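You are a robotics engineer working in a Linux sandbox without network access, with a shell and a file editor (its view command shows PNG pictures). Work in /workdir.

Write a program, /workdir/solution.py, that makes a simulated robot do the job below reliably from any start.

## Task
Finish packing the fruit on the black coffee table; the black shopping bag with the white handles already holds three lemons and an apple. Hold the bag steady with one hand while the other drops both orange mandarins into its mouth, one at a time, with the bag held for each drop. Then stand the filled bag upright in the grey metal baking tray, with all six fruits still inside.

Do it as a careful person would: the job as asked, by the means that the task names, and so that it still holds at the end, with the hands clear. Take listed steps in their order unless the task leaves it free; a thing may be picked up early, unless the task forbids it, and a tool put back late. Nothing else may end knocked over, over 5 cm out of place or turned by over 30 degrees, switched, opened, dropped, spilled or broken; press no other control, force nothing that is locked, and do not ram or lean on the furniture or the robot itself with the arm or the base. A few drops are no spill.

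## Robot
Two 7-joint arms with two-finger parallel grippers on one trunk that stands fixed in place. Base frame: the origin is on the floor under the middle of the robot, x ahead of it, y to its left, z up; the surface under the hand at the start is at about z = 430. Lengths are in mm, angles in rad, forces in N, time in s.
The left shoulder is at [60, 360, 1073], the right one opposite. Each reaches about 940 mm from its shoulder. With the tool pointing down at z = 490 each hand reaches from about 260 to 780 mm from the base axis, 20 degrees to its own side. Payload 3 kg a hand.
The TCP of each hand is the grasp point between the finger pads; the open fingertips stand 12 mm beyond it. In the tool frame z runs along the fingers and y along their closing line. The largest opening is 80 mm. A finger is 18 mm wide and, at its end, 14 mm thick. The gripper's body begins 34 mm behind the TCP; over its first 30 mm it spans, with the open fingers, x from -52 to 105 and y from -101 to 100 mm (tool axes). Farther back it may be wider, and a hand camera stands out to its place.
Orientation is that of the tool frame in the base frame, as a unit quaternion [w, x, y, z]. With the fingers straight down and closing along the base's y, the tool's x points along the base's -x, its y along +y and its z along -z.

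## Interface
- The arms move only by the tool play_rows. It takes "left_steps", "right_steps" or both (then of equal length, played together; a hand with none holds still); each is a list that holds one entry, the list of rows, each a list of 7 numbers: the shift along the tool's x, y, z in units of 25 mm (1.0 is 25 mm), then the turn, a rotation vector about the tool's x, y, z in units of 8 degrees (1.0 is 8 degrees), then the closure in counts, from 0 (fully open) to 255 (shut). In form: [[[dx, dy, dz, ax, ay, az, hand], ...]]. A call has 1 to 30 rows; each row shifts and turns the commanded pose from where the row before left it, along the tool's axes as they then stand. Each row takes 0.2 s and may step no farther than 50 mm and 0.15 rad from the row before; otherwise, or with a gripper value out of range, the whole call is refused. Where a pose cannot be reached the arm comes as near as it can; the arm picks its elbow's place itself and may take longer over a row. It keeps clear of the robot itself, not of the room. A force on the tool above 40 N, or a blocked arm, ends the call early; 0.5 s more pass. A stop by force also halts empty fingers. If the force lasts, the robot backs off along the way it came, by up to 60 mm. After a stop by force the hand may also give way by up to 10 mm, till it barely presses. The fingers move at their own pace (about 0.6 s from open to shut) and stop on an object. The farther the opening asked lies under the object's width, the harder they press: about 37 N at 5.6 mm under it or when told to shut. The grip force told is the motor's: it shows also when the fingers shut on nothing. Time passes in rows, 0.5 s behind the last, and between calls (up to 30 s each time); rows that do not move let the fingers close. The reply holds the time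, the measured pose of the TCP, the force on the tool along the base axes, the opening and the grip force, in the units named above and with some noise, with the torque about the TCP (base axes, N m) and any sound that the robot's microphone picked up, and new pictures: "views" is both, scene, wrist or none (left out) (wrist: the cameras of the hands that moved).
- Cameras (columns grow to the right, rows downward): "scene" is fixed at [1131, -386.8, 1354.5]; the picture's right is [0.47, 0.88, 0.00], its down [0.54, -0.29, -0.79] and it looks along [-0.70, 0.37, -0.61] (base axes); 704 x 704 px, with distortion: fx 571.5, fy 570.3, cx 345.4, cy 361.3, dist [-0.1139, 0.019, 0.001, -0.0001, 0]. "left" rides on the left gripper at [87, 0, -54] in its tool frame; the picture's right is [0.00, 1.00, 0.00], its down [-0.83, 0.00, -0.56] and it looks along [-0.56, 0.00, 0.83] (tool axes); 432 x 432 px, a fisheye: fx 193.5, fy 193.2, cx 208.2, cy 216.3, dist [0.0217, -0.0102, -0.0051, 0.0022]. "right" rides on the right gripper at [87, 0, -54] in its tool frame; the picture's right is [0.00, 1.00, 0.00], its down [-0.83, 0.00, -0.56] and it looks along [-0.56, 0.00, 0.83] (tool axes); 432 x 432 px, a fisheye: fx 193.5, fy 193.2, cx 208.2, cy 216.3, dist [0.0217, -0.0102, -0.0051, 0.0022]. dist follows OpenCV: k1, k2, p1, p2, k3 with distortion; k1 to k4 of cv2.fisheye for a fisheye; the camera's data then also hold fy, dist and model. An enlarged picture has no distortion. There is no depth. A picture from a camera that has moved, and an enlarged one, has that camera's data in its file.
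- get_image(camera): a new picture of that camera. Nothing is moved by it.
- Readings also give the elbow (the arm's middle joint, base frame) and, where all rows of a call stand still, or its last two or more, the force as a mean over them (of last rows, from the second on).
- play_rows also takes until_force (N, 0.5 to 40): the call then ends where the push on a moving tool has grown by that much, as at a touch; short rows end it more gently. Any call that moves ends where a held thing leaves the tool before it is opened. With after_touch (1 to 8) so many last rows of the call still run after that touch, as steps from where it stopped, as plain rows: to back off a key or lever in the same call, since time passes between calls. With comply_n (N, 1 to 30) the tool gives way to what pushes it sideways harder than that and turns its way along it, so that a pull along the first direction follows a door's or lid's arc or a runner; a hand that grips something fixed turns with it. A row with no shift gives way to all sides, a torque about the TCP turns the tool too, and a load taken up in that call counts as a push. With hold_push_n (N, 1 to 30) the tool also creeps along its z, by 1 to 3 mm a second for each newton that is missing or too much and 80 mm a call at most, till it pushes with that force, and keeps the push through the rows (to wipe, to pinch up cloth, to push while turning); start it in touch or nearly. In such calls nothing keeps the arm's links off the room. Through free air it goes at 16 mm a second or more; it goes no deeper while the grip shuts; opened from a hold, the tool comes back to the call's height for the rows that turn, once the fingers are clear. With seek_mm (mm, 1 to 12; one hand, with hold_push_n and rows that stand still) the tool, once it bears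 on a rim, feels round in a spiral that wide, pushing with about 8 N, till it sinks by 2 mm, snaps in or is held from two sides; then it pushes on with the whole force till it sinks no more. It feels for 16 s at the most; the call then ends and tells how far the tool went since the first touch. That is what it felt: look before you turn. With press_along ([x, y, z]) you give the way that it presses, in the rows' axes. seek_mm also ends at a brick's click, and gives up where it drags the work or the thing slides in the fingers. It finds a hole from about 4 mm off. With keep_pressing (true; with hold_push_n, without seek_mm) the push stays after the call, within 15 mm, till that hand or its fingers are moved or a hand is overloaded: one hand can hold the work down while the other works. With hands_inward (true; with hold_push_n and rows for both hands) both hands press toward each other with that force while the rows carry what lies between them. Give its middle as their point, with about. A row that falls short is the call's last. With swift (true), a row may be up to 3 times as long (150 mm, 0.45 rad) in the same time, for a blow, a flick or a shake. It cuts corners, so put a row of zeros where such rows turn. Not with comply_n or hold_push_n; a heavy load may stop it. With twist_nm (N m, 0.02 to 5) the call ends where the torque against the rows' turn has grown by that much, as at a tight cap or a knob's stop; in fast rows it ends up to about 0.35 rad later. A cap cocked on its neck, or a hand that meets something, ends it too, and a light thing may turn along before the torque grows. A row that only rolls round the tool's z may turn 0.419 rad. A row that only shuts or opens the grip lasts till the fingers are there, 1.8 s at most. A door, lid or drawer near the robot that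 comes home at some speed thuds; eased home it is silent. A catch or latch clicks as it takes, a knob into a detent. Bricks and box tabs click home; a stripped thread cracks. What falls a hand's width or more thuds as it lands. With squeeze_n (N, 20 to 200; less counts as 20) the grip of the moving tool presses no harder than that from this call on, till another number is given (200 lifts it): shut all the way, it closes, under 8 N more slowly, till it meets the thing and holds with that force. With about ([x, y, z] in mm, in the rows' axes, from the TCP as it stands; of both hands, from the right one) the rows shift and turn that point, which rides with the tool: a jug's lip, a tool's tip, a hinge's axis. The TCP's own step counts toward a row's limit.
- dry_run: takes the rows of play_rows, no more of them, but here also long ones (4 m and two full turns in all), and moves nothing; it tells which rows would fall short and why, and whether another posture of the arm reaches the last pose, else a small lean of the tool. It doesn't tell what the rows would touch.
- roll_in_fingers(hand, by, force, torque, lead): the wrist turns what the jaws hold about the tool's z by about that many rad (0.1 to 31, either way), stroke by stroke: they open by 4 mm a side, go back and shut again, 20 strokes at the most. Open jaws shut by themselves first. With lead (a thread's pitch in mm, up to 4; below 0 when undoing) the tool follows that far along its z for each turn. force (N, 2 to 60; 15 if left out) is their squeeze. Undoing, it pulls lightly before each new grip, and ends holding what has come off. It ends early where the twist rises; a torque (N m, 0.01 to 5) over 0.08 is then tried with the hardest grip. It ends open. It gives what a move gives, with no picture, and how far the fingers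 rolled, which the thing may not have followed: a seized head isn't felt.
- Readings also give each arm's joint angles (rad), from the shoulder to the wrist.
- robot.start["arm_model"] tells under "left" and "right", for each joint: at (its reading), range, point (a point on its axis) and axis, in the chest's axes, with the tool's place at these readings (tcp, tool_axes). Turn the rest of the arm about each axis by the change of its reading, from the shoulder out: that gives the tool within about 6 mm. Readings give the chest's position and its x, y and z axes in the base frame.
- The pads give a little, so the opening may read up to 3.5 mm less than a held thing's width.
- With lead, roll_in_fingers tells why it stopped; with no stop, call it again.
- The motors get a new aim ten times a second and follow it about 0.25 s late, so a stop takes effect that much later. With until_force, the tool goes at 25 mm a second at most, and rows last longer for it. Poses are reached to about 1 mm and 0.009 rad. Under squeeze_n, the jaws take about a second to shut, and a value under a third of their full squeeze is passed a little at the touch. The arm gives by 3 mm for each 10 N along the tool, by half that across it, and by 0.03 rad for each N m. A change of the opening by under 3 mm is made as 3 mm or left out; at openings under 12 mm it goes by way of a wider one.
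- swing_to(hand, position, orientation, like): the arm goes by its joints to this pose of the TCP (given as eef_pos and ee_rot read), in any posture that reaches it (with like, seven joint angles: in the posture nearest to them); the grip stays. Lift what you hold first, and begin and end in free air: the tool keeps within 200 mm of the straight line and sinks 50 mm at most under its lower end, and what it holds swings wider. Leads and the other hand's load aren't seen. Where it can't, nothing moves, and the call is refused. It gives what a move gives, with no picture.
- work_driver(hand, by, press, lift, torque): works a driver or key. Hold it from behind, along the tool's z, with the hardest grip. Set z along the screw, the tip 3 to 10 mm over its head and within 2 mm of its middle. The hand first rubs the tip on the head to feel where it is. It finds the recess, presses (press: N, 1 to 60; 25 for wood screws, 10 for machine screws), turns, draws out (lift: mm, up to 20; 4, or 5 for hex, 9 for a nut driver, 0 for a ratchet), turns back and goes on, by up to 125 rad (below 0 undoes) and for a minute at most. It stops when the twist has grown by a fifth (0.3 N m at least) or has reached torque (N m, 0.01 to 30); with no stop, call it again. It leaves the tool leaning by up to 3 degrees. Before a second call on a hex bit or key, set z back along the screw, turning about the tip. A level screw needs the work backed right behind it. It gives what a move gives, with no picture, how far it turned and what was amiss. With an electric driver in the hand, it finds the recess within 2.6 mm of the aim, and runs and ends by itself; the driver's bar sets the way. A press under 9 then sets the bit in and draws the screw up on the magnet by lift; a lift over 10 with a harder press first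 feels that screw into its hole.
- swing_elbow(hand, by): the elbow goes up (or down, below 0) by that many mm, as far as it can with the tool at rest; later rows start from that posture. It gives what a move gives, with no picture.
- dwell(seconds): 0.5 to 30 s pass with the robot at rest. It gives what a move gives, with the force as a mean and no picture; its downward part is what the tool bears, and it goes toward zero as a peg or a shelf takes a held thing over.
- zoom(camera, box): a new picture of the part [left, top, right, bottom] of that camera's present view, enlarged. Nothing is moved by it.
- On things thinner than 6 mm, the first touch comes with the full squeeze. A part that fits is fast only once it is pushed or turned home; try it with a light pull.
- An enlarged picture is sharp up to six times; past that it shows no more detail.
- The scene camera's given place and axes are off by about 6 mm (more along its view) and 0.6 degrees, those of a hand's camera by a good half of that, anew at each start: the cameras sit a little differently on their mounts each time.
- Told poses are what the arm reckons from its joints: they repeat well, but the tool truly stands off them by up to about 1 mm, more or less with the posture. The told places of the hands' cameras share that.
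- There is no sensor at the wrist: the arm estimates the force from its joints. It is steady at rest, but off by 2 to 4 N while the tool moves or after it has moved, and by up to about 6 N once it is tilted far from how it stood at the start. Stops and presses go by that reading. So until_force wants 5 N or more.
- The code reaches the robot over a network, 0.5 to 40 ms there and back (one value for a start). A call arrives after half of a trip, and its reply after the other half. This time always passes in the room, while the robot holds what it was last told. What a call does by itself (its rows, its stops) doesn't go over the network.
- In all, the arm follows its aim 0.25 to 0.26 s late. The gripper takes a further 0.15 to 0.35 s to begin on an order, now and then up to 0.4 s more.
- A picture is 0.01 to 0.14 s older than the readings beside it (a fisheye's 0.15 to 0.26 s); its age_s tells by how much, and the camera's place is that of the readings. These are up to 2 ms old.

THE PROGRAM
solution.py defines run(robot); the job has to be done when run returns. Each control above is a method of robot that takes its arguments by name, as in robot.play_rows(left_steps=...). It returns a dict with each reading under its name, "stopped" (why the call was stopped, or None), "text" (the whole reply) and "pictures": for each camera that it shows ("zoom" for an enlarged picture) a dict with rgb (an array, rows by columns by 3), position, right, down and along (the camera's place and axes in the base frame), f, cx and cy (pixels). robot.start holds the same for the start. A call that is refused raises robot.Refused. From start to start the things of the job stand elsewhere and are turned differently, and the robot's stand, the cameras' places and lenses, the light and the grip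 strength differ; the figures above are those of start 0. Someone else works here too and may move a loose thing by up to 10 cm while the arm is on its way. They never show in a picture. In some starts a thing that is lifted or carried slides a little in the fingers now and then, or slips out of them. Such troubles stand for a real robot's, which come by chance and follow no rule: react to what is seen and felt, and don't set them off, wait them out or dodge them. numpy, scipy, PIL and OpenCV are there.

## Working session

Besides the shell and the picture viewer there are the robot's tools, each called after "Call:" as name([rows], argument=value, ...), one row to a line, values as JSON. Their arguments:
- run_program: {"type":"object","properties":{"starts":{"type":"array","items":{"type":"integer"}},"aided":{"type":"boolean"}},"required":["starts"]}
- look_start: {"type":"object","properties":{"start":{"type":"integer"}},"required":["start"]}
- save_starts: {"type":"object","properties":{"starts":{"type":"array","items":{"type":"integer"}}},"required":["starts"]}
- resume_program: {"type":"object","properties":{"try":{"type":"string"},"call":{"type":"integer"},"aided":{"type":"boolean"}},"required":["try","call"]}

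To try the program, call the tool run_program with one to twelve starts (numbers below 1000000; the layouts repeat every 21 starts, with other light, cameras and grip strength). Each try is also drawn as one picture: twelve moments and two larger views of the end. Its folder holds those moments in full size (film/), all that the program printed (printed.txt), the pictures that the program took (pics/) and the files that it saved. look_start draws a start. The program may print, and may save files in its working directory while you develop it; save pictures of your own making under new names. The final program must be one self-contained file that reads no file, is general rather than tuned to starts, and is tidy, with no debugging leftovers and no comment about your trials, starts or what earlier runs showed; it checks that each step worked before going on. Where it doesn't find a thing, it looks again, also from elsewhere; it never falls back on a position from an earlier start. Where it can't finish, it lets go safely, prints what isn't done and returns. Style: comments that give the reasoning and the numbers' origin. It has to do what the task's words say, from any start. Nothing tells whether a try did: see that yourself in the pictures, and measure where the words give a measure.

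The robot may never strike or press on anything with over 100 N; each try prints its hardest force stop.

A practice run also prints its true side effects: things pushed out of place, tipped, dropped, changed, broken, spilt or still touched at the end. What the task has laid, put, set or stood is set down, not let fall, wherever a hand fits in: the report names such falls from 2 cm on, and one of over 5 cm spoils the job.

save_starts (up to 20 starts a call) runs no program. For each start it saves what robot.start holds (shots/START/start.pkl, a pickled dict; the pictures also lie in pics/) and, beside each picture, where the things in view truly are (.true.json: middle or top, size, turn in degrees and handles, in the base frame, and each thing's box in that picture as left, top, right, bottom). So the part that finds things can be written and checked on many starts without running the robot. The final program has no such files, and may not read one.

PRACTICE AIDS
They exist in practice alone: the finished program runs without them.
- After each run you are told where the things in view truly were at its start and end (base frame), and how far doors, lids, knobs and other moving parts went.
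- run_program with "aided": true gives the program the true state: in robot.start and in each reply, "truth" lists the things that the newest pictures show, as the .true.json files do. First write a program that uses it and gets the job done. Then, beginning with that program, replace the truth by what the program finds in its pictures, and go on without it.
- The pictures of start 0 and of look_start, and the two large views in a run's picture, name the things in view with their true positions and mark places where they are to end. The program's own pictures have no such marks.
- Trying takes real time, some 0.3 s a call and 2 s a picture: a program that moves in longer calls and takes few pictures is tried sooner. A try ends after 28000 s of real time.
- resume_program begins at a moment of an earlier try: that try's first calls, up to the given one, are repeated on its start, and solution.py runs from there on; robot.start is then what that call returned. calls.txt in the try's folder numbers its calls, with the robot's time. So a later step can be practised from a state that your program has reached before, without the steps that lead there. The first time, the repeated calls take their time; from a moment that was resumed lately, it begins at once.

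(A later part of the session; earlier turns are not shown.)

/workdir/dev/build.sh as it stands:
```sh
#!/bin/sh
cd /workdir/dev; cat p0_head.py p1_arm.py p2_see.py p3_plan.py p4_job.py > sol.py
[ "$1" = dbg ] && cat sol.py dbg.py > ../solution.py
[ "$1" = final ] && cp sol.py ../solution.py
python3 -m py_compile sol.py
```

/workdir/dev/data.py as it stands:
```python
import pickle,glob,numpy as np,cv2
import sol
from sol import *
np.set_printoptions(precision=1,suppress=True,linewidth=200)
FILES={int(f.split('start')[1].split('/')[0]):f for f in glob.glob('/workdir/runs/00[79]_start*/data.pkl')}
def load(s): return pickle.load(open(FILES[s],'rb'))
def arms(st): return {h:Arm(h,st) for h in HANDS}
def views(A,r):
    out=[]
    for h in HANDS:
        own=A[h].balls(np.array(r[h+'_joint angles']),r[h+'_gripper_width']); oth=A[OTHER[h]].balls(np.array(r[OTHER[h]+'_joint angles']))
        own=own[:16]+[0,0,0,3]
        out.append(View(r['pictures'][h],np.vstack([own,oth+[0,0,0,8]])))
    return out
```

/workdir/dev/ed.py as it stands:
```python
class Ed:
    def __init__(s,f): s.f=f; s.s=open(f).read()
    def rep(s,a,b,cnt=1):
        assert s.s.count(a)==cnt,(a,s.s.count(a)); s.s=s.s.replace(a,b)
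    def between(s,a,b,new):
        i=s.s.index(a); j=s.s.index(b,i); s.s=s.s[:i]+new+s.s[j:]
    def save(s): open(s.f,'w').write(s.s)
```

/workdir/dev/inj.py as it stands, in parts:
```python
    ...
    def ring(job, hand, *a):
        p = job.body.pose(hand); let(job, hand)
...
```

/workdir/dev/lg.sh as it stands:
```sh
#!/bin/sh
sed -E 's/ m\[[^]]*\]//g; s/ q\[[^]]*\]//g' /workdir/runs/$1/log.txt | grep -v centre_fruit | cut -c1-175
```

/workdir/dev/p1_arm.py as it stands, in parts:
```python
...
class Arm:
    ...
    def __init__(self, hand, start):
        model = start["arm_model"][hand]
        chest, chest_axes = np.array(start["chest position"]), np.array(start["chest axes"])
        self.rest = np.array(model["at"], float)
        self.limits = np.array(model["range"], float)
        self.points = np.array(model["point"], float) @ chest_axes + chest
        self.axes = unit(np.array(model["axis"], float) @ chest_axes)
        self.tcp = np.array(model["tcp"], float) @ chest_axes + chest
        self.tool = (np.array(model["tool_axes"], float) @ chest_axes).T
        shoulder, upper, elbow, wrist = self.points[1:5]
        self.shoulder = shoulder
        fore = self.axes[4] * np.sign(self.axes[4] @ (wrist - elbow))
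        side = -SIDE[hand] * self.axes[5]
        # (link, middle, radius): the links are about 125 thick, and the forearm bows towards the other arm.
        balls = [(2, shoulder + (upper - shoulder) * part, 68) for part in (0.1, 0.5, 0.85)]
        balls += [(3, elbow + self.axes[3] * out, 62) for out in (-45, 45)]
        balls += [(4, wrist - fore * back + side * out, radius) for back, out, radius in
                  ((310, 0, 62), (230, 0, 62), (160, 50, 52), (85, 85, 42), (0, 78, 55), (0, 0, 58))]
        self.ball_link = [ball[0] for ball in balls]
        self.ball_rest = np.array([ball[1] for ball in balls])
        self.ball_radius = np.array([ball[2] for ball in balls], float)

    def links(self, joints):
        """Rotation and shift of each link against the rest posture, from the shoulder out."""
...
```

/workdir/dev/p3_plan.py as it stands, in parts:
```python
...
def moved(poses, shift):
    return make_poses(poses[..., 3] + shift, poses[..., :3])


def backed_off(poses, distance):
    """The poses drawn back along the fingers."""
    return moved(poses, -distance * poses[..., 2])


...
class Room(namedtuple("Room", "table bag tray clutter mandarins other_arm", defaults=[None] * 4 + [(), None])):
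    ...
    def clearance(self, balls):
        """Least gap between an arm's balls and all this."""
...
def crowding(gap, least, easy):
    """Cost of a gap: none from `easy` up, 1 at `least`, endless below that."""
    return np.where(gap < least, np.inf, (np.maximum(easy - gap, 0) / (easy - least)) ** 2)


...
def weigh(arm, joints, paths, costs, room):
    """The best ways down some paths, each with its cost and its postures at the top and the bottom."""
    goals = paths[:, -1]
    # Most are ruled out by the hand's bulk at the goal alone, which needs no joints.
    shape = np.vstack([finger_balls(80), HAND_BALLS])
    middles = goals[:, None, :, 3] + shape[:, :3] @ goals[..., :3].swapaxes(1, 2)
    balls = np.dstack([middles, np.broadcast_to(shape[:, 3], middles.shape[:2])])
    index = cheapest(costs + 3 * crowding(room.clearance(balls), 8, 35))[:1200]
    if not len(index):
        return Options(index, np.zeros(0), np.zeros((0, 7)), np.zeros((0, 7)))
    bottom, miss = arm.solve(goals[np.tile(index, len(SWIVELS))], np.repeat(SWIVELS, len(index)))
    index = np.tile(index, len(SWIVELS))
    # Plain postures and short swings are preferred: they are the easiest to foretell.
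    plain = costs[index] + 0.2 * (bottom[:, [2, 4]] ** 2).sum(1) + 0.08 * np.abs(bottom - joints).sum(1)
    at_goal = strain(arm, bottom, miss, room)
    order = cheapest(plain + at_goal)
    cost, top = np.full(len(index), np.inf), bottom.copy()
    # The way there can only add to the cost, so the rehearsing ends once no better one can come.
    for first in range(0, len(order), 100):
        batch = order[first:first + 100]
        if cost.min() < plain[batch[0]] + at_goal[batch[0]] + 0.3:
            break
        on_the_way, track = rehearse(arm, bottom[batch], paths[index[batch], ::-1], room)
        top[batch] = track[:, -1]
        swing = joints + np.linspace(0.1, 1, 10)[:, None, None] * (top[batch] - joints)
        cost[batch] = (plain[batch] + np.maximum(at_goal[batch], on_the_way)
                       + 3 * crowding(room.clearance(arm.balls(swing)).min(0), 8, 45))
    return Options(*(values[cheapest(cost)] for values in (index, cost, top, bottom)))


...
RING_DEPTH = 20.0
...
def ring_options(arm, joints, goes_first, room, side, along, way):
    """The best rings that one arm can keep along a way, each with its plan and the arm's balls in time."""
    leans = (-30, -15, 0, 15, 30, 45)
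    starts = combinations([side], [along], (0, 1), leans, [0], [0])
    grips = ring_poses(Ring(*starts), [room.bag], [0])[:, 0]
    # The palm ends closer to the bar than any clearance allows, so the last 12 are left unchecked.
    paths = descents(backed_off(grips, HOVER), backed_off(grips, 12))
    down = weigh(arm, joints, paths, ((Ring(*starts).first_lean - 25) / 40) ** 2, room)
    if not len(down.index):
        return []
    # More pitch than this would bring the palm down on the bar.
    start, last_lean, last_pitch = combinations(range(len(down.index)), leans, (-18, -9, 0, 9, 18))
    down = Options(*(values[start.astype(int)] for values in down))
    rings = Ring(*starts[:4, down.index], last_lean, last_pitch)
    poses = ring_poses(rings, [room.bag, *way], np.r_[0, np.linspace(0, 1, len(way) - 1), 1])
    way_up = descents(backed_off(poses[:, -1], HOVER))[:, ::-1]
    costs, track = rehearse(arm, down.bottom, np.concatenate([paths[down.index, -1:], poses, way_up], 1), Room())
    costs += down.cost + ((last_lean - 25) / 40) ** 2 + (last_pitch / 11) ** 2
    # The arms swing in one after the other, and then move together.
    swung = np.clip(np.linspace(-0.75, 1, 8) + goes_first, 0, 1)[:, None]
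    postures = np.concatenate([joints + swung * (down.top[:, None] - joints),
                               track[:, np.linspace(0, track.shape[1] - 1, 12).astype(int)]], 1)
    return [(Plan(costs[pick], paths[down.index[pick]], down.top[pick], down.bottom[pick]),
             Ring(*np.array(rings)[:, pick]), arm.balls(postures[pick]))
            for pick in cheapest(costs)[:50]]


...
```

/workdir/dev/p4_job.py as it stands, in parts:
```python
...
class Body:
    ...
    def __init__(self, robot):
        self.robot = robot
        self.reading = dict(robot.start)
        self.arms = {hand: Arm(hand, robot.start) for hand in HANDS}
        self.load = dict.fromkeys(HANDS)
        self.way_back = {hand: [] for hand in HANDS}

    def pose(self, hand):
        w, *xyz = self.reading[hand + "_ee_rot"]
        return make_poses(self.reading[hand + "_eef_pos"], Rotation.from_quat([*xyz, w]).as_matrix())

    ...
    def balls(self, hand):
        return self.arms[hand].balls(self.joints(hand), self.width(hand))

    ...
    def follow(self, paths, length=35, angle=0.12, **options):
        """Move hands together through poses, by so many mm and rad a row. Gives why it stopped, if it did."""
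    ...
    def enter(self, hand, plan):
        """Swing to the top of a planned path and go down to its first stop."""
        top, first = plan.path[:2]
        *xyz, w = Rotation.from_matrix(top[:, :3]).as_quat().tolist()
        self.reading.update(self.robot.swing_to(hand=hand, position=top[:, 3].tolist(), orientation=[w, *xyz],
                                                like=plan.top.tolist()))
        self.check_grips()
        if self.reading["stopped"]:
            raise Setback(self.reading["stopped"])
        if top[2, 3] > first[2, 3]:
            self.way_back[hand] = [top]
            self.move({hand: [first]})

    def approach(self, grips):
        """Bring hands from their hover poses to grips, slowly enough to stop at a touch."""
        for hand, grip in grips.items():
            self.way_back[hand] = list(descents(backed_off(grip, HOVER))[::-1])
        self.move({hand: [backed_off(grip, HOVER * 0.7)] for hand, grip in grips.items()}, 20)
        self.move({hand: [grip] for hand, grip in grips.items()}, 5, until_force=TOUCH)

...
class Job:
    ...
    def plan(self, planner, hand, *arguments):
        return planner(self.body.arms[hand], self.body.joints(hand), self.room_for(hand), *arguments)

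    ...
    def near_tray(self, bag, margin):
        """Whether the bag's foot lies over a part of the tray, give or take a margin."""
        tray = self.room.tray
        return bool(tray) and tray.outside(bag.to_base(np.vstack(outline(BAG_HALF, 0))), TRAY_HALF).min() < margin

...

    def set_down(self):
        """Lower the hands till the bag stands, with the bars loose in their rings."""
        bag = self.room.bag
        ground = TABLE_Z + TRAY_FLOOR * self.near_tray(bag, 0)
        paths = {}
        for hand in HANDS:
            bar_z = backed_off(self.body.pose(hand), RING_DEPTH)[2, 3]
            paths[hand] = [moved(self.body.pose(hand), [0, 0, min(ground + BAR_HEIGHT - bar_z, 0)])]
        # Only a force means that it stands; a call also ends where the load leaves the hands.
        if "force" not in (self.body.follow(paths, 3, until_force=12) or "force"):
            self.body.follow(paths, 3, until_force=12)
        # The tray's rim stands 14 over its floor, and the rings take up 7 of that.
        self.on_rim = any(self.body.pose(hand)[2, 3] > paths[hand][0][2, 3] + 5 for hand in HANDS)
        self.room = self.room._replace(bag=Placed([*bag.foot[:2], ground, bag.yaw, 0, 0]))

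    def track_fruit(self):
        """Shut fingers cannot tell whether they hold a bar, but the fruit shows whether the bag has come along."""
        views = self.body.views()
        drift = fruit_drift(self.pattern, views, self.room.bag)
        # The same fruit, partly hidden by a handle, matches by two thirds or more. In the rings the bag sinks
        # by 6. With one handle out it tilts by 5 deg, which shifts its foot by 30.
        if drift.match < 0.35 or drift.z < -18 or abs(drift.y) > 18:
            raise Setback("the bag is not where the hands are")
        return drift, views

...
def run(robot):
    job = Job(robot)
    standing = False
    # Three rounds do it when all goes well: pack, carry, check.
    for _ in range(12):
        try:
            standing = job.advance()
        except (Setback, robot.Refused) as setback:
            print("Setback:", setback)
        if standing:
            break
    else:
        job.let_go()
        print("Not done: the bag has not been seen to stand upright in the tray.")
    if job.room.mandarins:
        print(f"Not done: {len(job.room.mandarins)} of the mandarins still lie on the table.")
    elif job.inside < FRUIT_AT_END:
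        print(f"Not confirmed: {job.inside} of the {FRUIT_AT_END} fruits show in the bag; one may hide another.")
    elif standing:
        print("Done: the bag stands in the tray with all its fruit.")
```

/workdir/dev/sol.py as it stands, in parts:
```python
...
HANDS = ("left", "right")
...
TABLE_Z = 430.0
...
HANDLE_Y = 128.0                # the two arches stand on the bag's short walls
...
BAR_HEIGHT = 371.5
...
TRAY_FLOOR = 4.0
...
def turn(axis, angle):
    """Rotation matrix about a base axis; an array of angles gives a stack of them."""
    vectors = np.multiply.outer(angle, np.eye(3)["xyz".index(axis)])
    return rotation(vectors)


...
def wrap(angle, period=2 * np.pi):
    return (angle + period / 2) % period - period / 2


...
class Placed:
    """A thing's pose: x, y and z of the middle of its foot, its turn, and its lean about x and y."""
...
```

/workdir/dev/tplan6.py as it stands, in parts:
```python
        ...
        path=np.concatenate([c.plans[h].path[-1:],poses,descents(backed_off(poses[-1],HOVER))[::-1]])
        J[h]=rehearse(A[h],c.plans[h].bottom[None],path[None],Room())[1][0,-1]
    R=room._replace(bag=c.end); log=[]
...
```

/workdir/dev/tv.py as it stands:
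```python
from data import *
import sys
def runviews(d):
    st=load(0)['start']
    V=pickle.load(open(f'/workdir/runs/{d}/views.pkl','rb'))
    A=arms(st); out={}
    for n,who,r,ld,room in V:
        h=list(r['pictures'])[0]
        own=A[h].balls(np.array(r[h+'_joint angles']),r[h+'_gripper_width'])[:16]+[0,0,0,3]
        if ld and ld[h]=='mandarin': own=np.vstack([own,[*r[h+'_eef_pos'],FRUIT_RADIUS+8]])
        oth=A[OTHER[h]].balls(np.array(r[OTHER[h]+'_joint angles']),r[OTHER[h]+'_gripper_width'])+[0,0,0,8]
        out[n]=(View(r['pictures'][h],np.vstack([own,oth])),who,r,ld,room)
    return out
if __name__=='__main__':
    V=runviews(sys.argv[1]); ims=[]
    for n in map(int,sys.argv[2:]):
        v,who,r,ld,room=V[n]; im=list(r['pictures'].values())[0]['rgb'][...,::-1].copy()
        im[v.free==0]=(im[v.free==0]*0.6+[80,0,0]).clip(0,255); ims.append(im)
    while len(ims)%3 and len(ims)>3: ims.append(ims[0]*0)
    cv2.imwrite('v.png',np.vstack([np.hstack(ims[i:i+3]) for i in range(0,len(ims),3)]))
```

```bash
cd /workdir/dev; cat > e51.py <<'E'
from ed import Ed
e=Ed('p3_plan.py')
e.rep('''    costs += down.cost + ((last_lean - 25) / 40) ** 2 + (last_pitch / 11) ** 2
''','''    costs += down.cost + ((last_lean - 25) / 40) ** 2 + (last_pitch / 11) ** 2
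    # The bar may yet slide by 25 in its ring. An elbow bent to 1.0 has that much reach to spare.
    costs += 10 * crowding(track[..., 3].min(1), 0.62, 1.0)
''')
e.rep('''                       + 3 * crowding(room.clearance(arm.balls(swing)).min(0), 8, 45))
''','''                       + 3 * crowding(room.clearance(arm.balls(swing)).min(0), 8, 45)
                       + 2 * sum(np.abs(top[batch] - failed).max(1) < 0.2 for failed in arm.failed_postures))
''')
e.save()
e=Ed('p1_arm.py')
e.rep('''        self.ball_radius = np.array([ball[2] for ball in balls], float)
''','''        self.ball_radius = np.array([ball[2] for ball in balls], float)
        self.failed_postures = []       # those that led to a setback; plans shun them, so as not to repeat it
''')
e.save()
e=Ed('p4_job.py')
e.rep('''        self.way_back = {hand: [] for hand in HANDS}

''','''        self.way_back = {hand: [] for hand in HANDS}
        self.last_swing = None

''')
e.rep('''        top, first = plan.path[:2]
''','''        top, first = plan.path[:2]
        self.last_swing = hand, plan.top
''')
e.rep('''    def approach(self, grips):
''','''    def shun_last_swing(self):
        if self.last_swing:
            hand, posture = self.last_swing
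            self.arms[hand].failed_postures.append(posture)

    def approach(self, grips):
''')
e.rep('''            print("Setback:", setback)
''','''            print("Setback:", setback)
            job.body.shun_last_swing()
''')
e.between('    def set_down(self):','    def track_fruit(self):','''    def bag_in_rings(self):
        """The upright pose that puts the bars through the rings, wherever the hands have got to."""
        bars = np.array([backed_off(self.body.pose(hand), RING_DEPTH)[:, 3] for hand in HANDS])
        own = np.array([[self.rings[hand].along, self.rings[hand].side * HANDLE_Y, BAR_HEIGHT] for hand in HANDS])
        (x, y, _), (own_x, own_y, _) = bars[0] - bars[1], own[0] - own[1]
        yaw = self.room.bag.yaw + wrap(np.arctan2(y, x) - np.arctan2(own_y, own_x) - self.room.bag.yaw)
        return Placed([*(bars.mean(0) - turn("z", yaw) @ own.mean(0)), yaw, 0, 0])

    def set_down(self):
        """Lower the hands till the bag stands, with the bars loose in their rings."""
        bag = self.bag_in_rings()
        ground = TABLE_Z + TRAY_FLOOR * self.near_tray(bag, 0)
        paths = {}
        for hand in HANDS:
            bar_z = backed_off(self.body.pose(hand), RING_DEPTH)[2, 3]
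            paths[hand] = [moved(self.body.pose(hand), [0, 0, min(ground + BAR_HEIGHT - bar_z, 0)])]
        # Only a force means that it stands; a call also ends where the load leaves the hands.
        if "force" not in (self.body.follow(paths, 3, until_force=12) or "force"):
            self.body.follow(paths, 3, until_force=12)
        bag = self.bag_in_rings()
        # The tray's rim stands 14 over its floor, and the rings take up 7 of that.
        self.on_rim = bag.foot[2] > ground + 5
        self.room = self.room._replace(bag=Placed([*bag.foot[:2], ground, bag.yaw, 0, 0]))

''')
e.save()
E
python3 e51.py; ./build.sh; sed -i 's/        J\[h\]=rehearse(A\[h\],c.plans\[h\].bottom\[None\],path\[None\],Room())\[1\]\[0,-1\]/        tr=rehearse(A[h],c.plans[h].bottom[None],path[None],Room())[1][0]; J[h]=tr[-1]; print("%.2f"%tr[:,3].min(),end=" ")/' tplan6.py
(python3 tplan6.py 0 1 2 3 4 5 6 7 8 9 10 > a.txt &  python3 tplan6.py 11 12 13 14 15 16 17 18 19 20 > b.txt; wait); cat a.txt b.txt; grep -h "set_down" ../runs/0{19,20,21}_start*/log.txt | grep -v "q.*q.*STOP" | sed -E 's/ q\[[^]]*\]//g' | awk '{print $9, $18}' | tr -d ']' | tr '\n' ';'
```

```text
1.31 2.26 0 carry 5.1 swing -9 [[1, 4, 0, 45, 30, 0], [-1, 4, 0, 15, 30, 0]] ['l0.2', 'r0.4'] 6.8s
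1.36 1.86 1 carry 3.8 swing 7 [[1, 4, 0, 15, 30, 0], [-1, 4, 0, 30, 30, 0]] ['l0.2', 'r0.3'] 2.1s
1.40 1.96 2 carry 3.8 swing -7 [[1, 4, 0, 30, 30, 0], [-1, 4, 0, 15, 30, 0]] ['l0.2', 'r0.3'] 1.8s
1.82 2.17 3 carry 3.8 swing 0 [[1, 4, 0, 15, 30, 0], [-1, 4, 0, 30, 30, 0]] ['l0.2', 'r0.4'] 1.9s
1.55 1.67 4 carry 4.7 swing 89 [[1, 4, 1, 0, 0, 0], [-1, 4, 0, 30, 30, 0]] ['l0.9', 'r0.3'] 2.8s
1.80 1.47 5 carry 4.5 swing 67 [[1, 4, 0, 0, 30, 0], [-1, 4, 0, 30, 15, 0]] ['l0.6', 'r0.3'] 2.5s
2.03 1.25 6 carry 5.0 swing 84 [[1, 4, 1, 0, 30, 0], [-1, 4, 0, 30, 15, 0]] ['l0.6', 'r0.3'] 10.3s
1.66 1.86 7 carry 3.8 swing 8 [[1, 4, 0, 30, 30, 0], [-1, 4, 0, 15, 30, 0]] ['l0.2', 'r0.3'] 2.7s
1.12 1.64 8 carry 3.6 swing 6 [[-1, 4, 1, 30, 30, 0], [1, 4, 1, 15, 30, 0]] ['l0.9', 'r0.2'] 2.4s
1.96 2.07 9 carry 3.8 swing 0 [[1, 4, 0, 15, 30, 0], [-1, 4, 0, 30, 30, 0]] ['l0.2', 'r0.4'] 2.3s
1.55 1.80 10 carry 3.8 swing -6 [[1, 4, 0, 30, 30, 0], [-1, 4, 0, 15, 30, 0]] ['l0.2', 'r0.4'] 1.8s
1.78 2.13 11 carry 3.8 swing 0 [[1, 4, 0, 15, 30, 0], [-1, 4, 0, 30, 30, 0]] ['l0.2', 'r0.4'] 3.0s
1.31 1.81 12 carry 5.8 swing 96 [[1, 4, 1, -15, 30, 0], [-1, 4, 0, 30, 0, 0]] ['lX', 'ro0.3', 'l0.3', 'r0.2', 'r0.0'] 12.0s
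1.76 1.54 13 carry 11.1 swing 99 [[1, 28, 1, -30, 15, 0], [-1, -19, 0, 30, 30, 0]] ['l0.2', 'r0.4'] 10.0s
1.56 1.94 14 carry 3.8 swing -15 [[1, 4, 0, 30, 30, 0], [-1, 4, 0, 15, 30, 0]] ['l0.2', 'r0.4'] 2.6s
1.71 1.06 15 carry 5.5 swing 92 [[1, 4, 1, 0, 30, 9], [-1, 4, 0, 30, 15, 0]] ['l0.5', 'r0.4'] 10.6s
1.70 2.25 16 carry 3.8 swing 0 [[1, 4, 0, 15, 30, 0], [-1, 4, 0, 15, 30, 0]] ['l0.2', 'r0.3'] 3.0s
1.03 1.65 17 carry 8.3 swing 105 [[1, 28, 1, -15, 15, 9], [-1, -19, 0, 30, 15, 0]] ['l2.4', 'r0.4'] 12.1s
1.14 1.75 18 carry 9.1 swing 102 [[1, 4, 1, -30, 15, 0], [-1, 4, 0, 30, 15, 0]] ['lX', 'ro0.9', 'l0.3', 'r0.2', 'r0.0'] 10.2s
1.02 2.25 19 carry 9.1 swing -36 [[1, -19, 0, 45, 30, -18], [-1, 28, 0, 15, 30, 0]] ['l0.3', 'r0.3'] 7.2s
2.05 2.08 20 carry 3.9 swing 0 [[1, 4, 0, 30, 30, 0], [-1, 4, 0, 15, 30, 0]] ['l0.3', 'r0.5'] 3.0s
789 784;791 789;784 785;790 790;784 785;790 789;785 783;790 789;784 784;783 785;790 788;782 785;790 788;785 785;786 783;790 789;785 785;790 788;783 786;791 789;783 787;782 786;790 786;789 787;784 784;784 784;790 790;790 790;792 788;782 786;787 789;782 785;789 788;783 786;790 787;786 786;789 789;783 785;789 787;783 786;789 788;786 785;788 788;784 784;786 784;785 784;799 794;793 789;
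```

```bash
cd /workdir/dev; ./build.sh dbg
```

```text
(no output)
```

Call:
run_program(starts=[103,124,101,63,68,71,65,70])

```text
start 103: the program ran to its end; ended at 197 s after 108 calls; force stops 0; side effects: none; picture: runs/022_start103/film.png
truly, at the start (base frame, mm): shopping bag middle [399.0, 180.0, 619.0], turned 0.0 degrees; mandarin middle [546.0, 15.0, 454.0], turned -96.0 degrees; mandarin middle [359.0, -29.0, 454.0], turned 54.0 degrees; baking sheet middle [565.0, -360.0, 439.0], turned 54.0 degrees
truly, at the end (base frame, mm): shopping bag middle [571.0, -355.0, 623.0], turned -38.0 degrees; mandarin middle [619.0, -401.0, 462.0], turned 164.0 degrees; mandarin middle [546.0, -341.0, 466.0], turned -29.0 degrees; baking sheet middle [565.0, -360.0, 439.0], turned 54.0 degrees
Done: the bag stands in the tray with all its fruit.

start 124: the program ran to its end; ended at 589 s after 398 calls; force stops 0; side effects: none; picture: runs/022_start124/film.png
truly, at the start (base frame, mm): shopping bag middle [399.0, 180.0, 619.0], turned 0.0 degrees; mandarin middle [546.0, 15.0, 454.0], turned -96.0 degrees; mandarin middle [359.0, -29.0, 454.0], turned 54.0 degrees; baking sheet middle [565.0, -360.0, 439.0], turned 54.0 degrees
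truly, at the end (base frame, mm): shopping bag middle [571.0, -353.0, 623.0], turned -38.0 degrees; mandarin middle [586.0, -380.0, 462.0], turned -70.0 degrees; mandarin middle [516.0, -435.0, 514.0], turned 149.0 degrees; baking sheet middle [565.0, -360.0, 439.0], turned 54.0 degrees
Setback: the arms cannot carry the bag to the tray
Setback: a fruit does not show in the bag
Setback: the tray is no longer where it was
Setback: the arms cannot carry the bag to the tray
Setback: the arms cannot carry the bag to the tray
Setback: the arms cannot carry the bag to the tray
Setback: the arms cannot carry the bag to the tray
Setback: the arms cannot carry the bag to the tray
Setback: the arms cannot carry the bag to the tray
Setback: the arms cannot carry the bag to the tray
Not done: the bag has not been seen to stand upright in the tray.

start 101: the program ran to its end; ended at 219 s after 114 calls; force stops 0; side effects: none; picture: runs/022_start101/film.png
truly, at the start (base frame, mm): shopping bag middle [395.0, 180.0, 619.0], turned 0.0 degrees; mandarin middle [588.0, 19.0, 454.0], turned -173.0 degrees; mandarin middle [353.0, -29.0, 454.0], turned -109.0 degrees; baking sheet middle [529.0, -365.0, 439.0], turned 15.0 degrees
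truly, at the end (base frame, mm): shopping bag middle [527.0, -374.0, 623.0], turned 104.0 degrees; mandarin middle [488.0, -314.0, 462.0], turned -24.0 degrees; mandarin middle [554.0, -360.0, 462.0], turned 84.0 degrees; baking sheet middle [529.0, -365.0, 439.0], turned 15.0 degrees
Done: the bag stands in the tray with all its fruit.

start 63: the program ran to its end; ended at 187 s after 106 calls; force stops 0; side effects: none; picture: runs/022_start63/film.png
truly, at the start (base frame, mm): shopping bag middle [371.0, 180.0, 619.0], turned 0.0 degrees; mandarin middle [464.0, -14.0, 454.0], turned 3.0 degrees; mandarin middle [289.0, -79.0, 454.0], turned -33.0 degrees; baking sheet middle [581.0, -319.0, 439.0], turned 81.0 degrees
truly, at the end (base frame, mm): shopping bag middle [583.0, -317.0, 623.0], turned -9.0 degrees; mandarin middle [562.0, -282.0, 466.0], turned -135.0 degrees; mandarin middle [618.0, -328.0, 462.0], turned 145.0 degrees; baking sheet middle [581.0, -319.0, 439.0], turned 81.0 degrees
Done: the bag stands in the tray with all its fruit.

start 68: the program ran to its end; ended at 193 s after 108 calls; force stops 0; side effects: none; picture: runs/022_start68/film.png
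truly, at the start (base frame, mm): shopping bag middle [440.0, 318.0, 619.0], turned 0.0 degrees; mandarin middle [528.0, 67.0, 454.0], turned 162.0 degrees; mandarin middle [383.0, 22.0, 454.0], turned 66.0 degrees; baking sheet middle [583.0, -251.0, 439.0], turned -23.0 degrees
truly, at the end (base frame, mm): shopping bag middle [587.0, -252.0, 623.0], turned 67.0 degrees; mandarin middle [583.0, -240.0, 463.0], turned 70.0 degrees; mandarin middle [614.0, -284.0, 466.0], turned 76.0 degrees; baking sheet middle [583.0, -251.0, 439.0], turned -23.0 degrees
Done: the bag stands in the tray with all its fruit.

start 71: the program ran to its end; ended at 838 s after 555 calls; force stops 0; side effects: none; picture: runs/022_start71/film.png
truly, at the start (base frame, mm): shopping bag middle [691.0, -280.0, 619.0], turned -180.0 degrees; mandarin middle [522.0, -185.0, 454.0], turned 141.0 degrees; mandarin middle [605.0, -89.0, 454.0], turned 91.0 degrees; baking sheet middle [587.0, 251.0, 439.0], turned -83.0 degrees
truly, at the end (base frame, mm): shopping bag middle [602.0, 227.0, 623.0], turned -176.0 degrees; mandarin middle [648.0, 258.0, 466.0], turned -146.0 degrees; mandarin middle [669.0, 203.0, 466.0], turned -11.0 degrees; baking sheet middle [587.0, 251.0, 439.0], turned -83.0 degrees
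Setback: the bag is not where the hands are
Setback: the bag is not where the hands are
Setback: the bag is not where the hands are
Setback: the bag is not where the hands are
Setback: the bag is not where the hands are
Setback: the bag is not where the hands are
Setback: the bag is not where the hands are
Setback: the bag is not where the hands are
Done: the bag stands in the tray with all its fruit.

start 65: the program ran to its end; ended at 182 s after 106 calls; force stops 0; side effects: none; picture: runs/022_start65/film.png
truly, at the start (base frame, mm): shopping bag middle [440.0, 283.0, 619.0], turned 0.0 degrees; mandarin middle [590.0, 87.0, 454.0], turned 142.0 degrees; mandarin middle [401.0, 90.0, 454.0], turned -95.0 degrees; baking sheet middle [629.0, -242.0, 439.0], turned -97.0 degrees
truly, at the end (base frame, mm): shopping bag middle [625.0, -243.0, 623.0], turned -7.0 degrees; mandarin middle [599.0, -212.0, 467.0], turned -11.0 degrees; mandarin middle [691.0, -268.0, 466.0], turned 128.0 degrees; baking sheet middle [629.0, -242.0, 439.0], turned -97.0 degrees
Done: the bag stands in the tray with all its fruit.

start 70: the program ran to its end; ended at 295 s after 122 calls; force stops 0; side effects: none; picture: runs/022_start70/film.png
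truly, at the start (base frame, mm): shopping bag middle [440.0, 314.0, 619.0], turned 0.0 degrees; mandarin middle [598.0, 227.0, 454.0], turned -176.0 degrees; mandarin middle [385.0, 116.0, 454.0], turned -153.0 degrees; baking sheet middle [578.0, -284.0, 439.0], turned -82.0 degrees
truly, at the end (base frame, mm): shopping bag middle [440.0, 314.0, 619.0], turned 0.0 degrees; mandarin middle [598.0, 227.0, 454.0], turned -176.0 degrees; mandarin middle [385.0, 116.0, 454.0], turned -153.0 degrees; baking sheet middle [578.0, -284.0, 439.0], turned -82.0 degrees
Setback: the mandarin is no longer where it was
Setback: the mandarin is no longer where it was
Setback: the mandarin is no longer where it was
Setback: the mandarin is no longer where it was
Setback: the mandarin is no longer where it was
Setback: the mandarin is no longer where it was
Setback: the mandarin is no longer where it was
Setback: the mandarin is no longer where it was
Setback: the mandarin is no longer where it was
Setback: the mandarin is no longer where it was
Setback: the mandarin is no longer where it was
Setback: the mandarin is no longer where it was
Not done: the bag has not been seen to stand upright in the tray.
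Not done: 2 of the mandarins still lie on the table.
```

```bash
cd /workdir/dev; echo == 70; sed -E 's/ q\[[^]]*\]//g' ../runs/022_start70/log.txt | head -48 | cut -c1-150; echo == 71; ./lg.sh 022_start71 | grep -v "get_i" | sed -n '/plan_carry/,$p' | grep "drift\|SETB\|note_bag\|plan_carry\|move_bag" | cut -c1-150 | head -60
```

```text
== 70
1 t2 swing enter<go_aside<park<looks<survey<advance  | l [565, 289, 1008] w80.0 F[0, 0, -1] dq0.02 dp0.7 
2 t5 swing enter<go_aside<park<looks<survey<advance  | r [566, -289, 1008] w80.0 F[0, 0, 0] dq0.00 dp0.8 
3 t5 get_i view<looks<survey<advance  left 
4 t5 get_i view<looks<survey<advance  right 
     find_bag ([434.8, 318.5, 430.5, -0.4, 1.1], 1.0, 24)
     note_bag ([439.1, 314.9, 430.0, -0.3, 0.0], 5.5, None)
     find_tray ([576.0, -282.7, 430.6, 8.3, 0.0], 1.0, 40)
     centre_fruit [593.7, 227.7]
     centre_fruit None
     centre_fruit [595.0, 228.1]
     centre_fruit [382.9, 117.0]
     centre_fruit None
     find_mandarins [[594.0, 228.0], [383.0, 117.0]]
     plan_hold None
     plan_hold (4.7, [98.0, 40.0, 289.0])
     plan_drop (3.0, [-42.0, -25.0, 371.0])
     plan_pick None
     plan_pick (3.1, [155.0, -86.0, 27.0])
5 t12 swing enter<act<pick<bring_within_reach<pack<advan  | l [642, 249, 930] w80.0 F[0, 1, -2] dq0.03 dp0.3 
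6 t16 play_ enter<act<pick<bring_within_reach<pack<advan  | l [642, 249, 543] w80.0 F[0, 1, -3] 
7 t16 get_i view<see_mandarin<pick<bring_within_reach<pa  left 
     centre_fruit [598.8, 225.8]
8 t17 play_ approach<pick<bring_within_reach<pack<advanc  | l [632, 241, 516] w80.0 F[2, 2, 0] 
9 t20 play_ approach<pick<bring_within_reach<pack<advanc  | l [598, 226, 457] w80.0 F[2, 2, -2] 
10 t20 get_i view<see_mandarin<pick<bring_within_reach<pa  left 
     centre_fruit None
SETBACK the mandarin is no longer where it was
11 t25 play_ retreat<recover<advance  | l [647, 250, 930] w80.0 F[0, 1, -2] 
12 t30 swing enter<go_aside<park<looks<survey<advance  | l [565, 290, 1008] w80.0 F[0, 0, -1] dq0.05 dp0.8 
13 t30 get_i view<looks<survey<advance  left 
14 t30 get_i view<looks<survey<advance  right 
     find_bag ([437.8, 318.0, 430.4, -0.5, 0.7], 1.0, 24)
     note_bag ([439.3, 314.7, 430.0, -0.3, 0.0], 11.3, [576.0, -282.7, 430.6, 8.3, 0.0])
     find_tray ([575.9, -282.9, 430.7, 8.2, 0.0], 1.0, 40)
     centre_fruit [594.4, 227.1]
     centre_fruit None
     centre_fruit [594.9, 228.3]
     centre_fruit [382.8, 116.9]
     centre_fruit None
     find_mandarins [[594.0, 227.0], [383.0, 117.0]]
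     plan_hold None
     plan_hold (4.7, [98.0, 40.0, 289.0])
     plan_drop (3.0, [-42.0, -25.0, 371.0])
     plan_pick None
     plan_pick (3.2, [156.0, -87.0, 27.0])
15 t38 swing enter<act<pick<bring_within_reach<pack<advan  | l [642, 249, 930] w80.0 F[0, 2, -1] dq0.05 dp0.5 
16 t40 play_ enter<act<pick<bring_within_reach<pack<advan  | l [644, 248, 542] w80.0 F[-1, 2, -1] 
17 t40 get_i view<see_mandarin<pick<bring_within_reach<pa  left 
== 71
     plan_carry (3.6, [590.0, 249.4, 434.0, 186.6, 0.0], [[-1.0, 4.5, 1.0, 30.0, 30.0, 0.0], [1.0, 4.5, 1.0, 15.0, 30.0, 0.0]])
     note_bag ([690.1, -282.5, 430.0, 179.8, 0.0], 23.0, [590.0, 249.4, 438.3, 6.6, 0.0])
     fruit_drift [0.71, -2.0, -4.0, -5.0, -1.0]
103 t213 play_ move_bag<hop<find_balance<stand_in_tray<adva  | l [685, -164, 810] w0.0 F[0, 1, -4] | r [684, -405, 809] w0.0 F[1, 0, -6] 
     fruit_drift [0.88, 36.0, 2.0, -5.0, -1.0]
     fruit_drift [0.87, 6.0, 0.0, 0.0, -2.0]
109 t219 play_ move_bag<hop<find_balance<stand_in_tray<adva  | l [685, -163, 809] w0.0 F[0, 2, -4] | r [684, -405, 809] w0.0 F[0, -1, -6] 
     fruit_drift [0.86, 26.0, 4.0, -5.0, -1.0]
     fruit_drift [0.88, 6.0, -4.0, 5.0, -2.0]
115 t224 play_ move_bag<hop<find_balance<stand_in_tray<adva  | l [685, -164, 810] w0.0 F[3, 1, -4] | r [685, -406, 809] w0.0 F[1, 2, -5] 
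     fruit_drift [0.81, 12.0, 14.0, -20.0, -3.0]
SETBACK the bag is not where the hands are
     note_bag ([673.9, -279.4, 430.0, 173.1, 0.0], 28.8, [590.0, 249.4, 438.3, 6.6, 0.0])
     note_bag ([674.3, -283.6, 430.0, 172.5, 0.0], 33.0, [590.0, 249.4, 438.3, 6.6, 0.0])
     note_bag ([672.2, -281.1, 430.0, 172.7, 0.0], 38.7, [590.0, 249.4, 438.3, 6.6, 0.0])
     plan_carry (3.6, [591.9, 250.2, 434.0, 186.6, 0.0], [[-1.0, 4.5, 1.0, 30.0, 30.0, 0.0], [1.0, 4.5, 1.0, 15.0, 30.0, 0.0]])
     note_bag ([674.1, -279.8, 430.0, 173.5, 0.0], 45.2, [591.9, 250.2, 438.5, 6.6, 0.0])
     fruit_drift [0.72, -4.0, -2.0, 0.0, 1.0]
153 t283 play_ move_bag<hop<find_balance<stand_in_tray<adva  | l [682, -162, 811] w0.0 F[1, 2, -2] | r [655, -401, 809] w0.0 F[0, -1, -5] 
     fruit_drift [0.95, 32.0, -2.0, -5.0, -1.0]
     fruit_drift [0.63, 12.0, -6.0, 5.0, -1.0]
159 t289 play_ move_bag<hop<find_balance<stand_in_tray<adva  | l [682, -162, 810] w0.0 F[2, 2, -3] | r [654, -401, 808] w0.0 F[1, -1, -6] 
     fruit_drift [0.88, 26.0, 8.0, -15.0, 0.0]
     fruit_drift [0.74, 8.0, -6.0, 10.0, -4.0]
165 t295 play_ move_bag<hop<find_balance<stand_in_tray<adva  | l [681, -163, 810] w0.0 F[2, 2, -2] | r [655, -402, 808] w0.0 F[0, -2, -6] 
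     fruit_drift [0.55, 20.0, 20.0, -30.0, 2.0]
SETBACK the bag is not where the hands are
     note_bag ([651.7, -279.7, 430.0, 169.3, 0.0], 49.6, [591.9, 250.2, 438.5, 6.6, 0.0])
     note_bag ([652.1, -282.2, 430.0, 168.7, 0.0], 54.7, [591.9, 250.2, 438.5, 6.6, 0.0])
     note_bag ([653.4, -281.8, 430.0, 169.0, 0.0], 59.8, [591.9, 250.2, 438.5, 6.6, 0.0])
     plan_carry (3.7, [591.0, 249.8, 434.0, 186.4, 0.0], [[-1.0, 4.5, 1.0, 30.0, 30.0, 0.0], [1.0, 4.5, 1.0, 15.0, 30.0, 0.0]])
     note_bag ([652.6, -279.5, 430.0, 169.3, 0.0], 65.4, [591.0, 249.8, 438.2, 6.4, 0.0])
     fruit_drift [0.73, -4.0, -4.0, -5.0, 1.0]
203 t355 play_ move_bag<hop<find_balance<stand_in_tray<adva  | l [671, -163, 811] w0.0 F[2, 2, -4] | r [625, -400, 809] w0.0 F[0, 0, -5] 
     fruit_drift [0.93, 36.0, 2.0, -5.0, 1.0]
     fruit_drift [0.74, 8.0, -2.0, 0.0, -2.0]
209 t360 play_ move_bag<hop<find_balance<stand_in_tray<adva  | l [670, -163, 810] w0.0 F[0, 1, -5] | r [626, -400, 808] w0.0 F[1, 0, -6] 
     fruit_drift [0.83, 22.0, 4.0, -5.0, -1.0]
     fruit_drift [0.9, 6.0, -2.0, 5.0, -1.0]
215 t366 play_ move_bag<hop<find_balance<stand_in_tray<adva  | l [671, -164, 810] w0.0 F[1, 2, -4] | r [626, -400, 809] w0.0 F[1, 0, -7] 
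     fruit_drift [0.94, 16.0, 4.0, -10.0, 0.0]
     fruit_drift [0.82, 8.0, -4.0, 5.0, -2.0]
221 t372 play_ move_bag<stand_in_tray<advance  | l [671, -164, 816] w0.0 F[0, 0, -2] | r [627, -401, 813] w0.0 F[1, -1, -6] 
     fruit_drift [0.73, 2.0, 24.0, -30.0, -1.0]
SETBACK the bag is not where the hands are
     note_bag ([630.6, -280.6, 430.0, 165.2, 0.0], 71.9, [591.0, 249.8, 438.2, 6.4, 0.0])
     note_bag ([631.8, -283.0, 430.0, 164.6, 0.0], 76.8, [591.0, 249.8, 438.2, 6.4, 0.0])
     note_bag ([634.1, -283.6, 430.0, 165.4, 0.0], 82.9, [591.0, 249.8, 438.2, 6.4, 0.0])
     plan_carry (4.1, [589.5, 250.7, 434.0, 186.7, 0.0], [[-1.0, -13.499999999999998, 1.0, 45.0, 30.0, 0.0], [1.0, -13.499999999999998, 1.0, 15.0, 30.
     note_bag ([631.7, -282.1, 430.0, 165.2, 0.0], 87.5, [589.5, 250.7, 437.6, 6.7, 0.0])
     fruit_drift [0.34, -14.0, -28.0, -30.0, 5.0]
SETBACK the bag is not where the hands are
     note_bag ([630.8, -283.8, 430.0, 164.6, 0.0], 92.9, [589.5, 250.7, 437.6, 6.7, 0.0])
     note_bag ([634.7, -283.3, 430.0, 165.2, 0.0], 99.5, [589.5, 250.7, 437.6, 6.7, 0.0])
     plan_carry (4.1, [591.6, 249.6, 434.0, 186.7, 0.0], [[-1.0, -13.499999999999998, 1.0, 45.0, 30.0, 0.0], [1.0, -13.499999999999998, 1.0, 15.0, 30.
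     note_bag ([631.3, -281.8, 430.0, 165.2, 0.0], 104.2, [591.6, 249.6, 439.1, 6.7, 0.0])
     fruit_drift [0.32, -4.0, -2.0, 0.0, 1.0]
SETBACK the bag is not where the hands are
     note_bag ([631.6, -283.7, 430.0, 164.8, 0.0], 109.7, [591.6, 249.6, 439.1, 6.7, 0.0])
     note_bag ([635.0, -283.2, 430.0, 165.3, 0.0], 115.5, [591.6, 249.6, 439.1, 6.7, 0.0])
```

```bash
cd /workdir/dev; echo == 124; ./lg.sh 022_start124 | grep -v "get_i" | sed -n '/plan_carry/,$p' | grep "drift\|SETB\|_bag\|plan_carry\|set_down\|find_tray\|count" | cut -c1-150 | head -50
```

```text
== 124
     plan_carry (9.0, [567.6, -359.0, 434.0, -36.1, 0.0], [[1.0, -19.5, 0.0, 45.0, 30.0, -18.0], [-1.0, 28.5, 0.0, 15.0, 30.0, 0.0]])
     find_bag ([401.8, 170.7, 434.7, -0.4, 1.5], 1.0, 24)
     note_bag ([399.8, 181.8, 430.0, 0.1, 0.0], 25.7, [567.6, -359.0, 427.7, -36.1, 0.0])
     fruit_drift [0.66, 2.0, 2.0, -5.0, 1.0]
75 t150 play_ move_bag<hop<find_balance<stand_in_tray<adva  | l [382, 295, 815] w0.4 F[-2, 3, -4] | r [430, 59, 809] w0.9 F[1, -1, -4] 
     fruit_drift [0.98, -16.0, -2.0, -5.0, 0.0]
78 t153 play_ set_down<hop<find_balance<stand_in_tray<adva  | l [382, 295, 788] w0.0 F[-1, 0, 2] | r [430, 60, 784] w0.0 F[0, 1, 2] 
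     fruit_drift [0.99, -4.0, 2.0, 0.0, 1.0]
81 t156 play_ move_bag<stand_in_tray<advance  | l [382, 295, 819] w0.2 F[-1, 3, -3] | r [429, 60, 813] w0.0 F[0, 0, -5] 
     fruit_drift [0.98, -2.0, 0.0, -5.0, 0.0]
84 t161 play_ move_bag<stand_in_tray<advance  | l [449, 152, 820] w0.2 F[-2, 2, -2] | r [452, -86, 816] w0.0 F[0, -1, -3] 
85 t164 play_ move_bag<stand_in_tray<advance  | l [507, 25, 818] w0.0 F[0, 1, -1] | r [474, -210, 817] w0.0 F[1, 0, -4] 
     fruit_drift [0.72, -2.0, 4.0, 0.0, 0.0]
88 t170 play_ move_bag<stand_in_tray<advance  | l [573, -120, 819] w0.0 F[0, 1, -1] | r [495, -346, 816] w0.0 F[0, 2, -2] 
89 t174 play_ move_bag<stand_in_tray<advance  | l [631, -259, 818] w0.0 F[0, 2, -2] | r [519, -469, 818] w0.0 F[0, 0, -4] 
     fruit_drift [0.47, -2.0, 10.0, 10.0, 0.0]
92 t177 play_ set_down<stand_in_tray<advance  | l [632, -258, 792] w0.0 F[2, 4, 3] | r [519, -469, 790] w0.0 F[0, 1, 2] 
     fruit_drift [0.46, 0.0, 10.0, 10.0, -1.0]
     find_bag ([565.7, -349.9, 438.4, -37.0, 0.9], 0.96, 24)
     note_bag ([565.7, -349.9, 438.4, -37.0, 0.9], 30.1, [567.6, -359.0, 427.7, -36.1, 0.0])
     find_bag ([567.6, -354.5, 430.8, -37.4, 0.9], 0.96, 24)
     note_bag ([571.3, -350.7, 434.0, -37.5, 0.0], 31.2, [567.6, -359.0, 427.7, -36.1, 0.0])
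     find_tray ([560.1, -354.1, 430.0, -35.4, 0.0], 0.9, 21)
104 t190 swing enter<look_from<look_into_bag<advance  | r [616, -351, 930] w79.6 F[0, 2, 0] dq0.00 dp0.5 
105 t192 play_ enter<look_from<look_into_bag<advance  | r [616, -350, 844] w79.6 F[0, 3, 0] 
107 t193 play_ retreat<look_from<look_into_bag<advance  | r [617, -351, 930] w79.6 F[0, 3, 0] 
108 t194 swing enter<go_aside<park<look_into_bag<advance  | r [565, -290, 1008] w79.6 F[1, 2, -1] dq0.02 dp0.4 
     find_bag ([571.7, -346.8, 429.2, -37.7, 0.6], 0.96, 24)
     note_bag ([572.2, -349.9, 434.0, -37.5, 0.0], 34.2, [567.6, -359.0, 427.7, -36.1, 0.0])
     count_fruit 6
     find_tray ([560.9, -357.2, 429.4, -34.9, 0.0], 0.47, 32)
     find_tray ([560.0, -354.8, 430.0, -35.3, 0.0], 0.9, 20)
     plan_carry None
SETBACK the arms cannot carry the bag to the tray
     find_bag ([570.2, -353.4, 430.3, -37.5, 0.4], 0.96, 24)
     note_bag ([570.9, -350.9, 434.0, -37.3, 0.0], 35.4, [560.0, -354.8, 430.0, -35.3, 0.0])
     find_tray ([560.1, -354.2, 430.0, -35.5, 0.0], 0.9, 20)
131 t226 swing enter<look_from<look_into_bag<advance  | r [616, -351, 930] w79.6 F[1, 4, 0] dq0.03 dp0.5 
132 t227 play_ enter<look_from<look_into_bag<advance  | r [617, -351, 844] w79.6 F[1, 3, 1] 
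134 t228 play_ retreat<look_from<look_into_bag<advance  | r [614, -350, 930] w79.6 F[2, 3, -1] 
135 t230 swing enter<go_aside<park<look_into_bag<advance  | r [566, -290, 1008] w79.6 F[1, 2, 1] dq0.05 dp0.6 
     find_bag ([574.1, -349.2, 428.4, -37.7, 0.3], 0.96, 24)
     note_bag ([573.3, -350.4, 434.0, -37.7, 0.0], 39.1, [560.0, -354.8, 430.0, -35.3, 0.0])
     count_fruit 5
SETBACK a fruit does not show in the bag
     find_bag ([566.1, -354.3, 430.8, -37.7, 1.2], 0.96, 24)
     note_bag ([571.3, -350.4, 434.0, -37.8, 0.0], 40.1, [560.0, -354.8, 430.0, -35.3, 0.0])
     find_tray ([560.3, -354.4, 430.0, -35.3, 0.0], 0.85, 20)
     find_bag ([576.7, -343.0, 432.5, -38.0, 1.7], 1.0, 24)
     note_bag ([571.4, -352.3, 434.0, -37.9, 0.0], 44.5, [560.0, -354.8, 430.0, -35.3, 0.0])
```

```bash
cd /workdir/dev; python3 tv.py 022_start70 3 7 10; cp v.png v1.png; grep "get_i" ../runs/022_start71/log.txt | grep "track" | head -14 | cut -c1-90; cat t37.py; grep -c "centre_fruit None" ../runs/022_start70/log.txt
```

```text
100 t205 get_i view<views<track_fruit<note_standing<take_ha  left 
101 t205 get_i view<views<track_fruit<note_standing<take_ha  right 
104 t213 get_i view<views<track_fruit<hop<find_balance<stan  left 
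105 t213 get_i view<views<track_fruit<hop<find_balance<stan  right 
107 t216 get_i view<views<track_fruit<note_standing<hop<fin  left 
108 t216 get_i view<views<track_fruit<note_standing<hop<fin  right 
110 t219 get_i view<views<track_fruit<hop<find_balance<stan  left 
111 t219 get_i view<views<track_fruit<hop<find_balance<stan  right 
113 t222 get_i view<views<track_fruit<note_standing<hop<fin  left 
114 t222 get_i view<views<track_fruit<note_standing<hop<fin  right 
116 t224 get_i view<views<track_fruit<hop<find_balance<stan  left 
117 t224 get_i view<views<track_fruit<hop<find_balance<stan  right 
150 t276 get_i view<views<track_fruit<note_standing<take_ha  left 
151 t276 get_i view<views<track_fruit<note_standing<take_ha  right 
from sets import *
import sys
rows=[]
for name in sys.argv[1:]:
    V=runviews(name); ims=[]
    for n,(v,who,r,ld,room) in V.items():
        if 'see_bag' in who and min(r['left_eef_pos'][2],r['right_eef_pos'][2])>830 and 'hold' not in who:
            tb=bagp(T(r,'shopping bag'))
            spans=[np.arange(-half-8,half+8,2.0) for half in BAG_HALF]
            floor=np.stack(np.meshgrid(*spans,FRUIT_RADIUS,indexing="ij"),-1)[:,:,0]
            ims.append(cv2.resize(cv2.remap(list(r['pictures'].values())[0]['rgb'][...,::-1].copy(),v.project(tb.to_base(floor)),None,cv2.INTER_CUBIC),None,fx=2,fy=2))
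    rows.append(np.hstack(ims[-4:]))
cv2.imwrite('v.png',np.vstack(rows))
36
```

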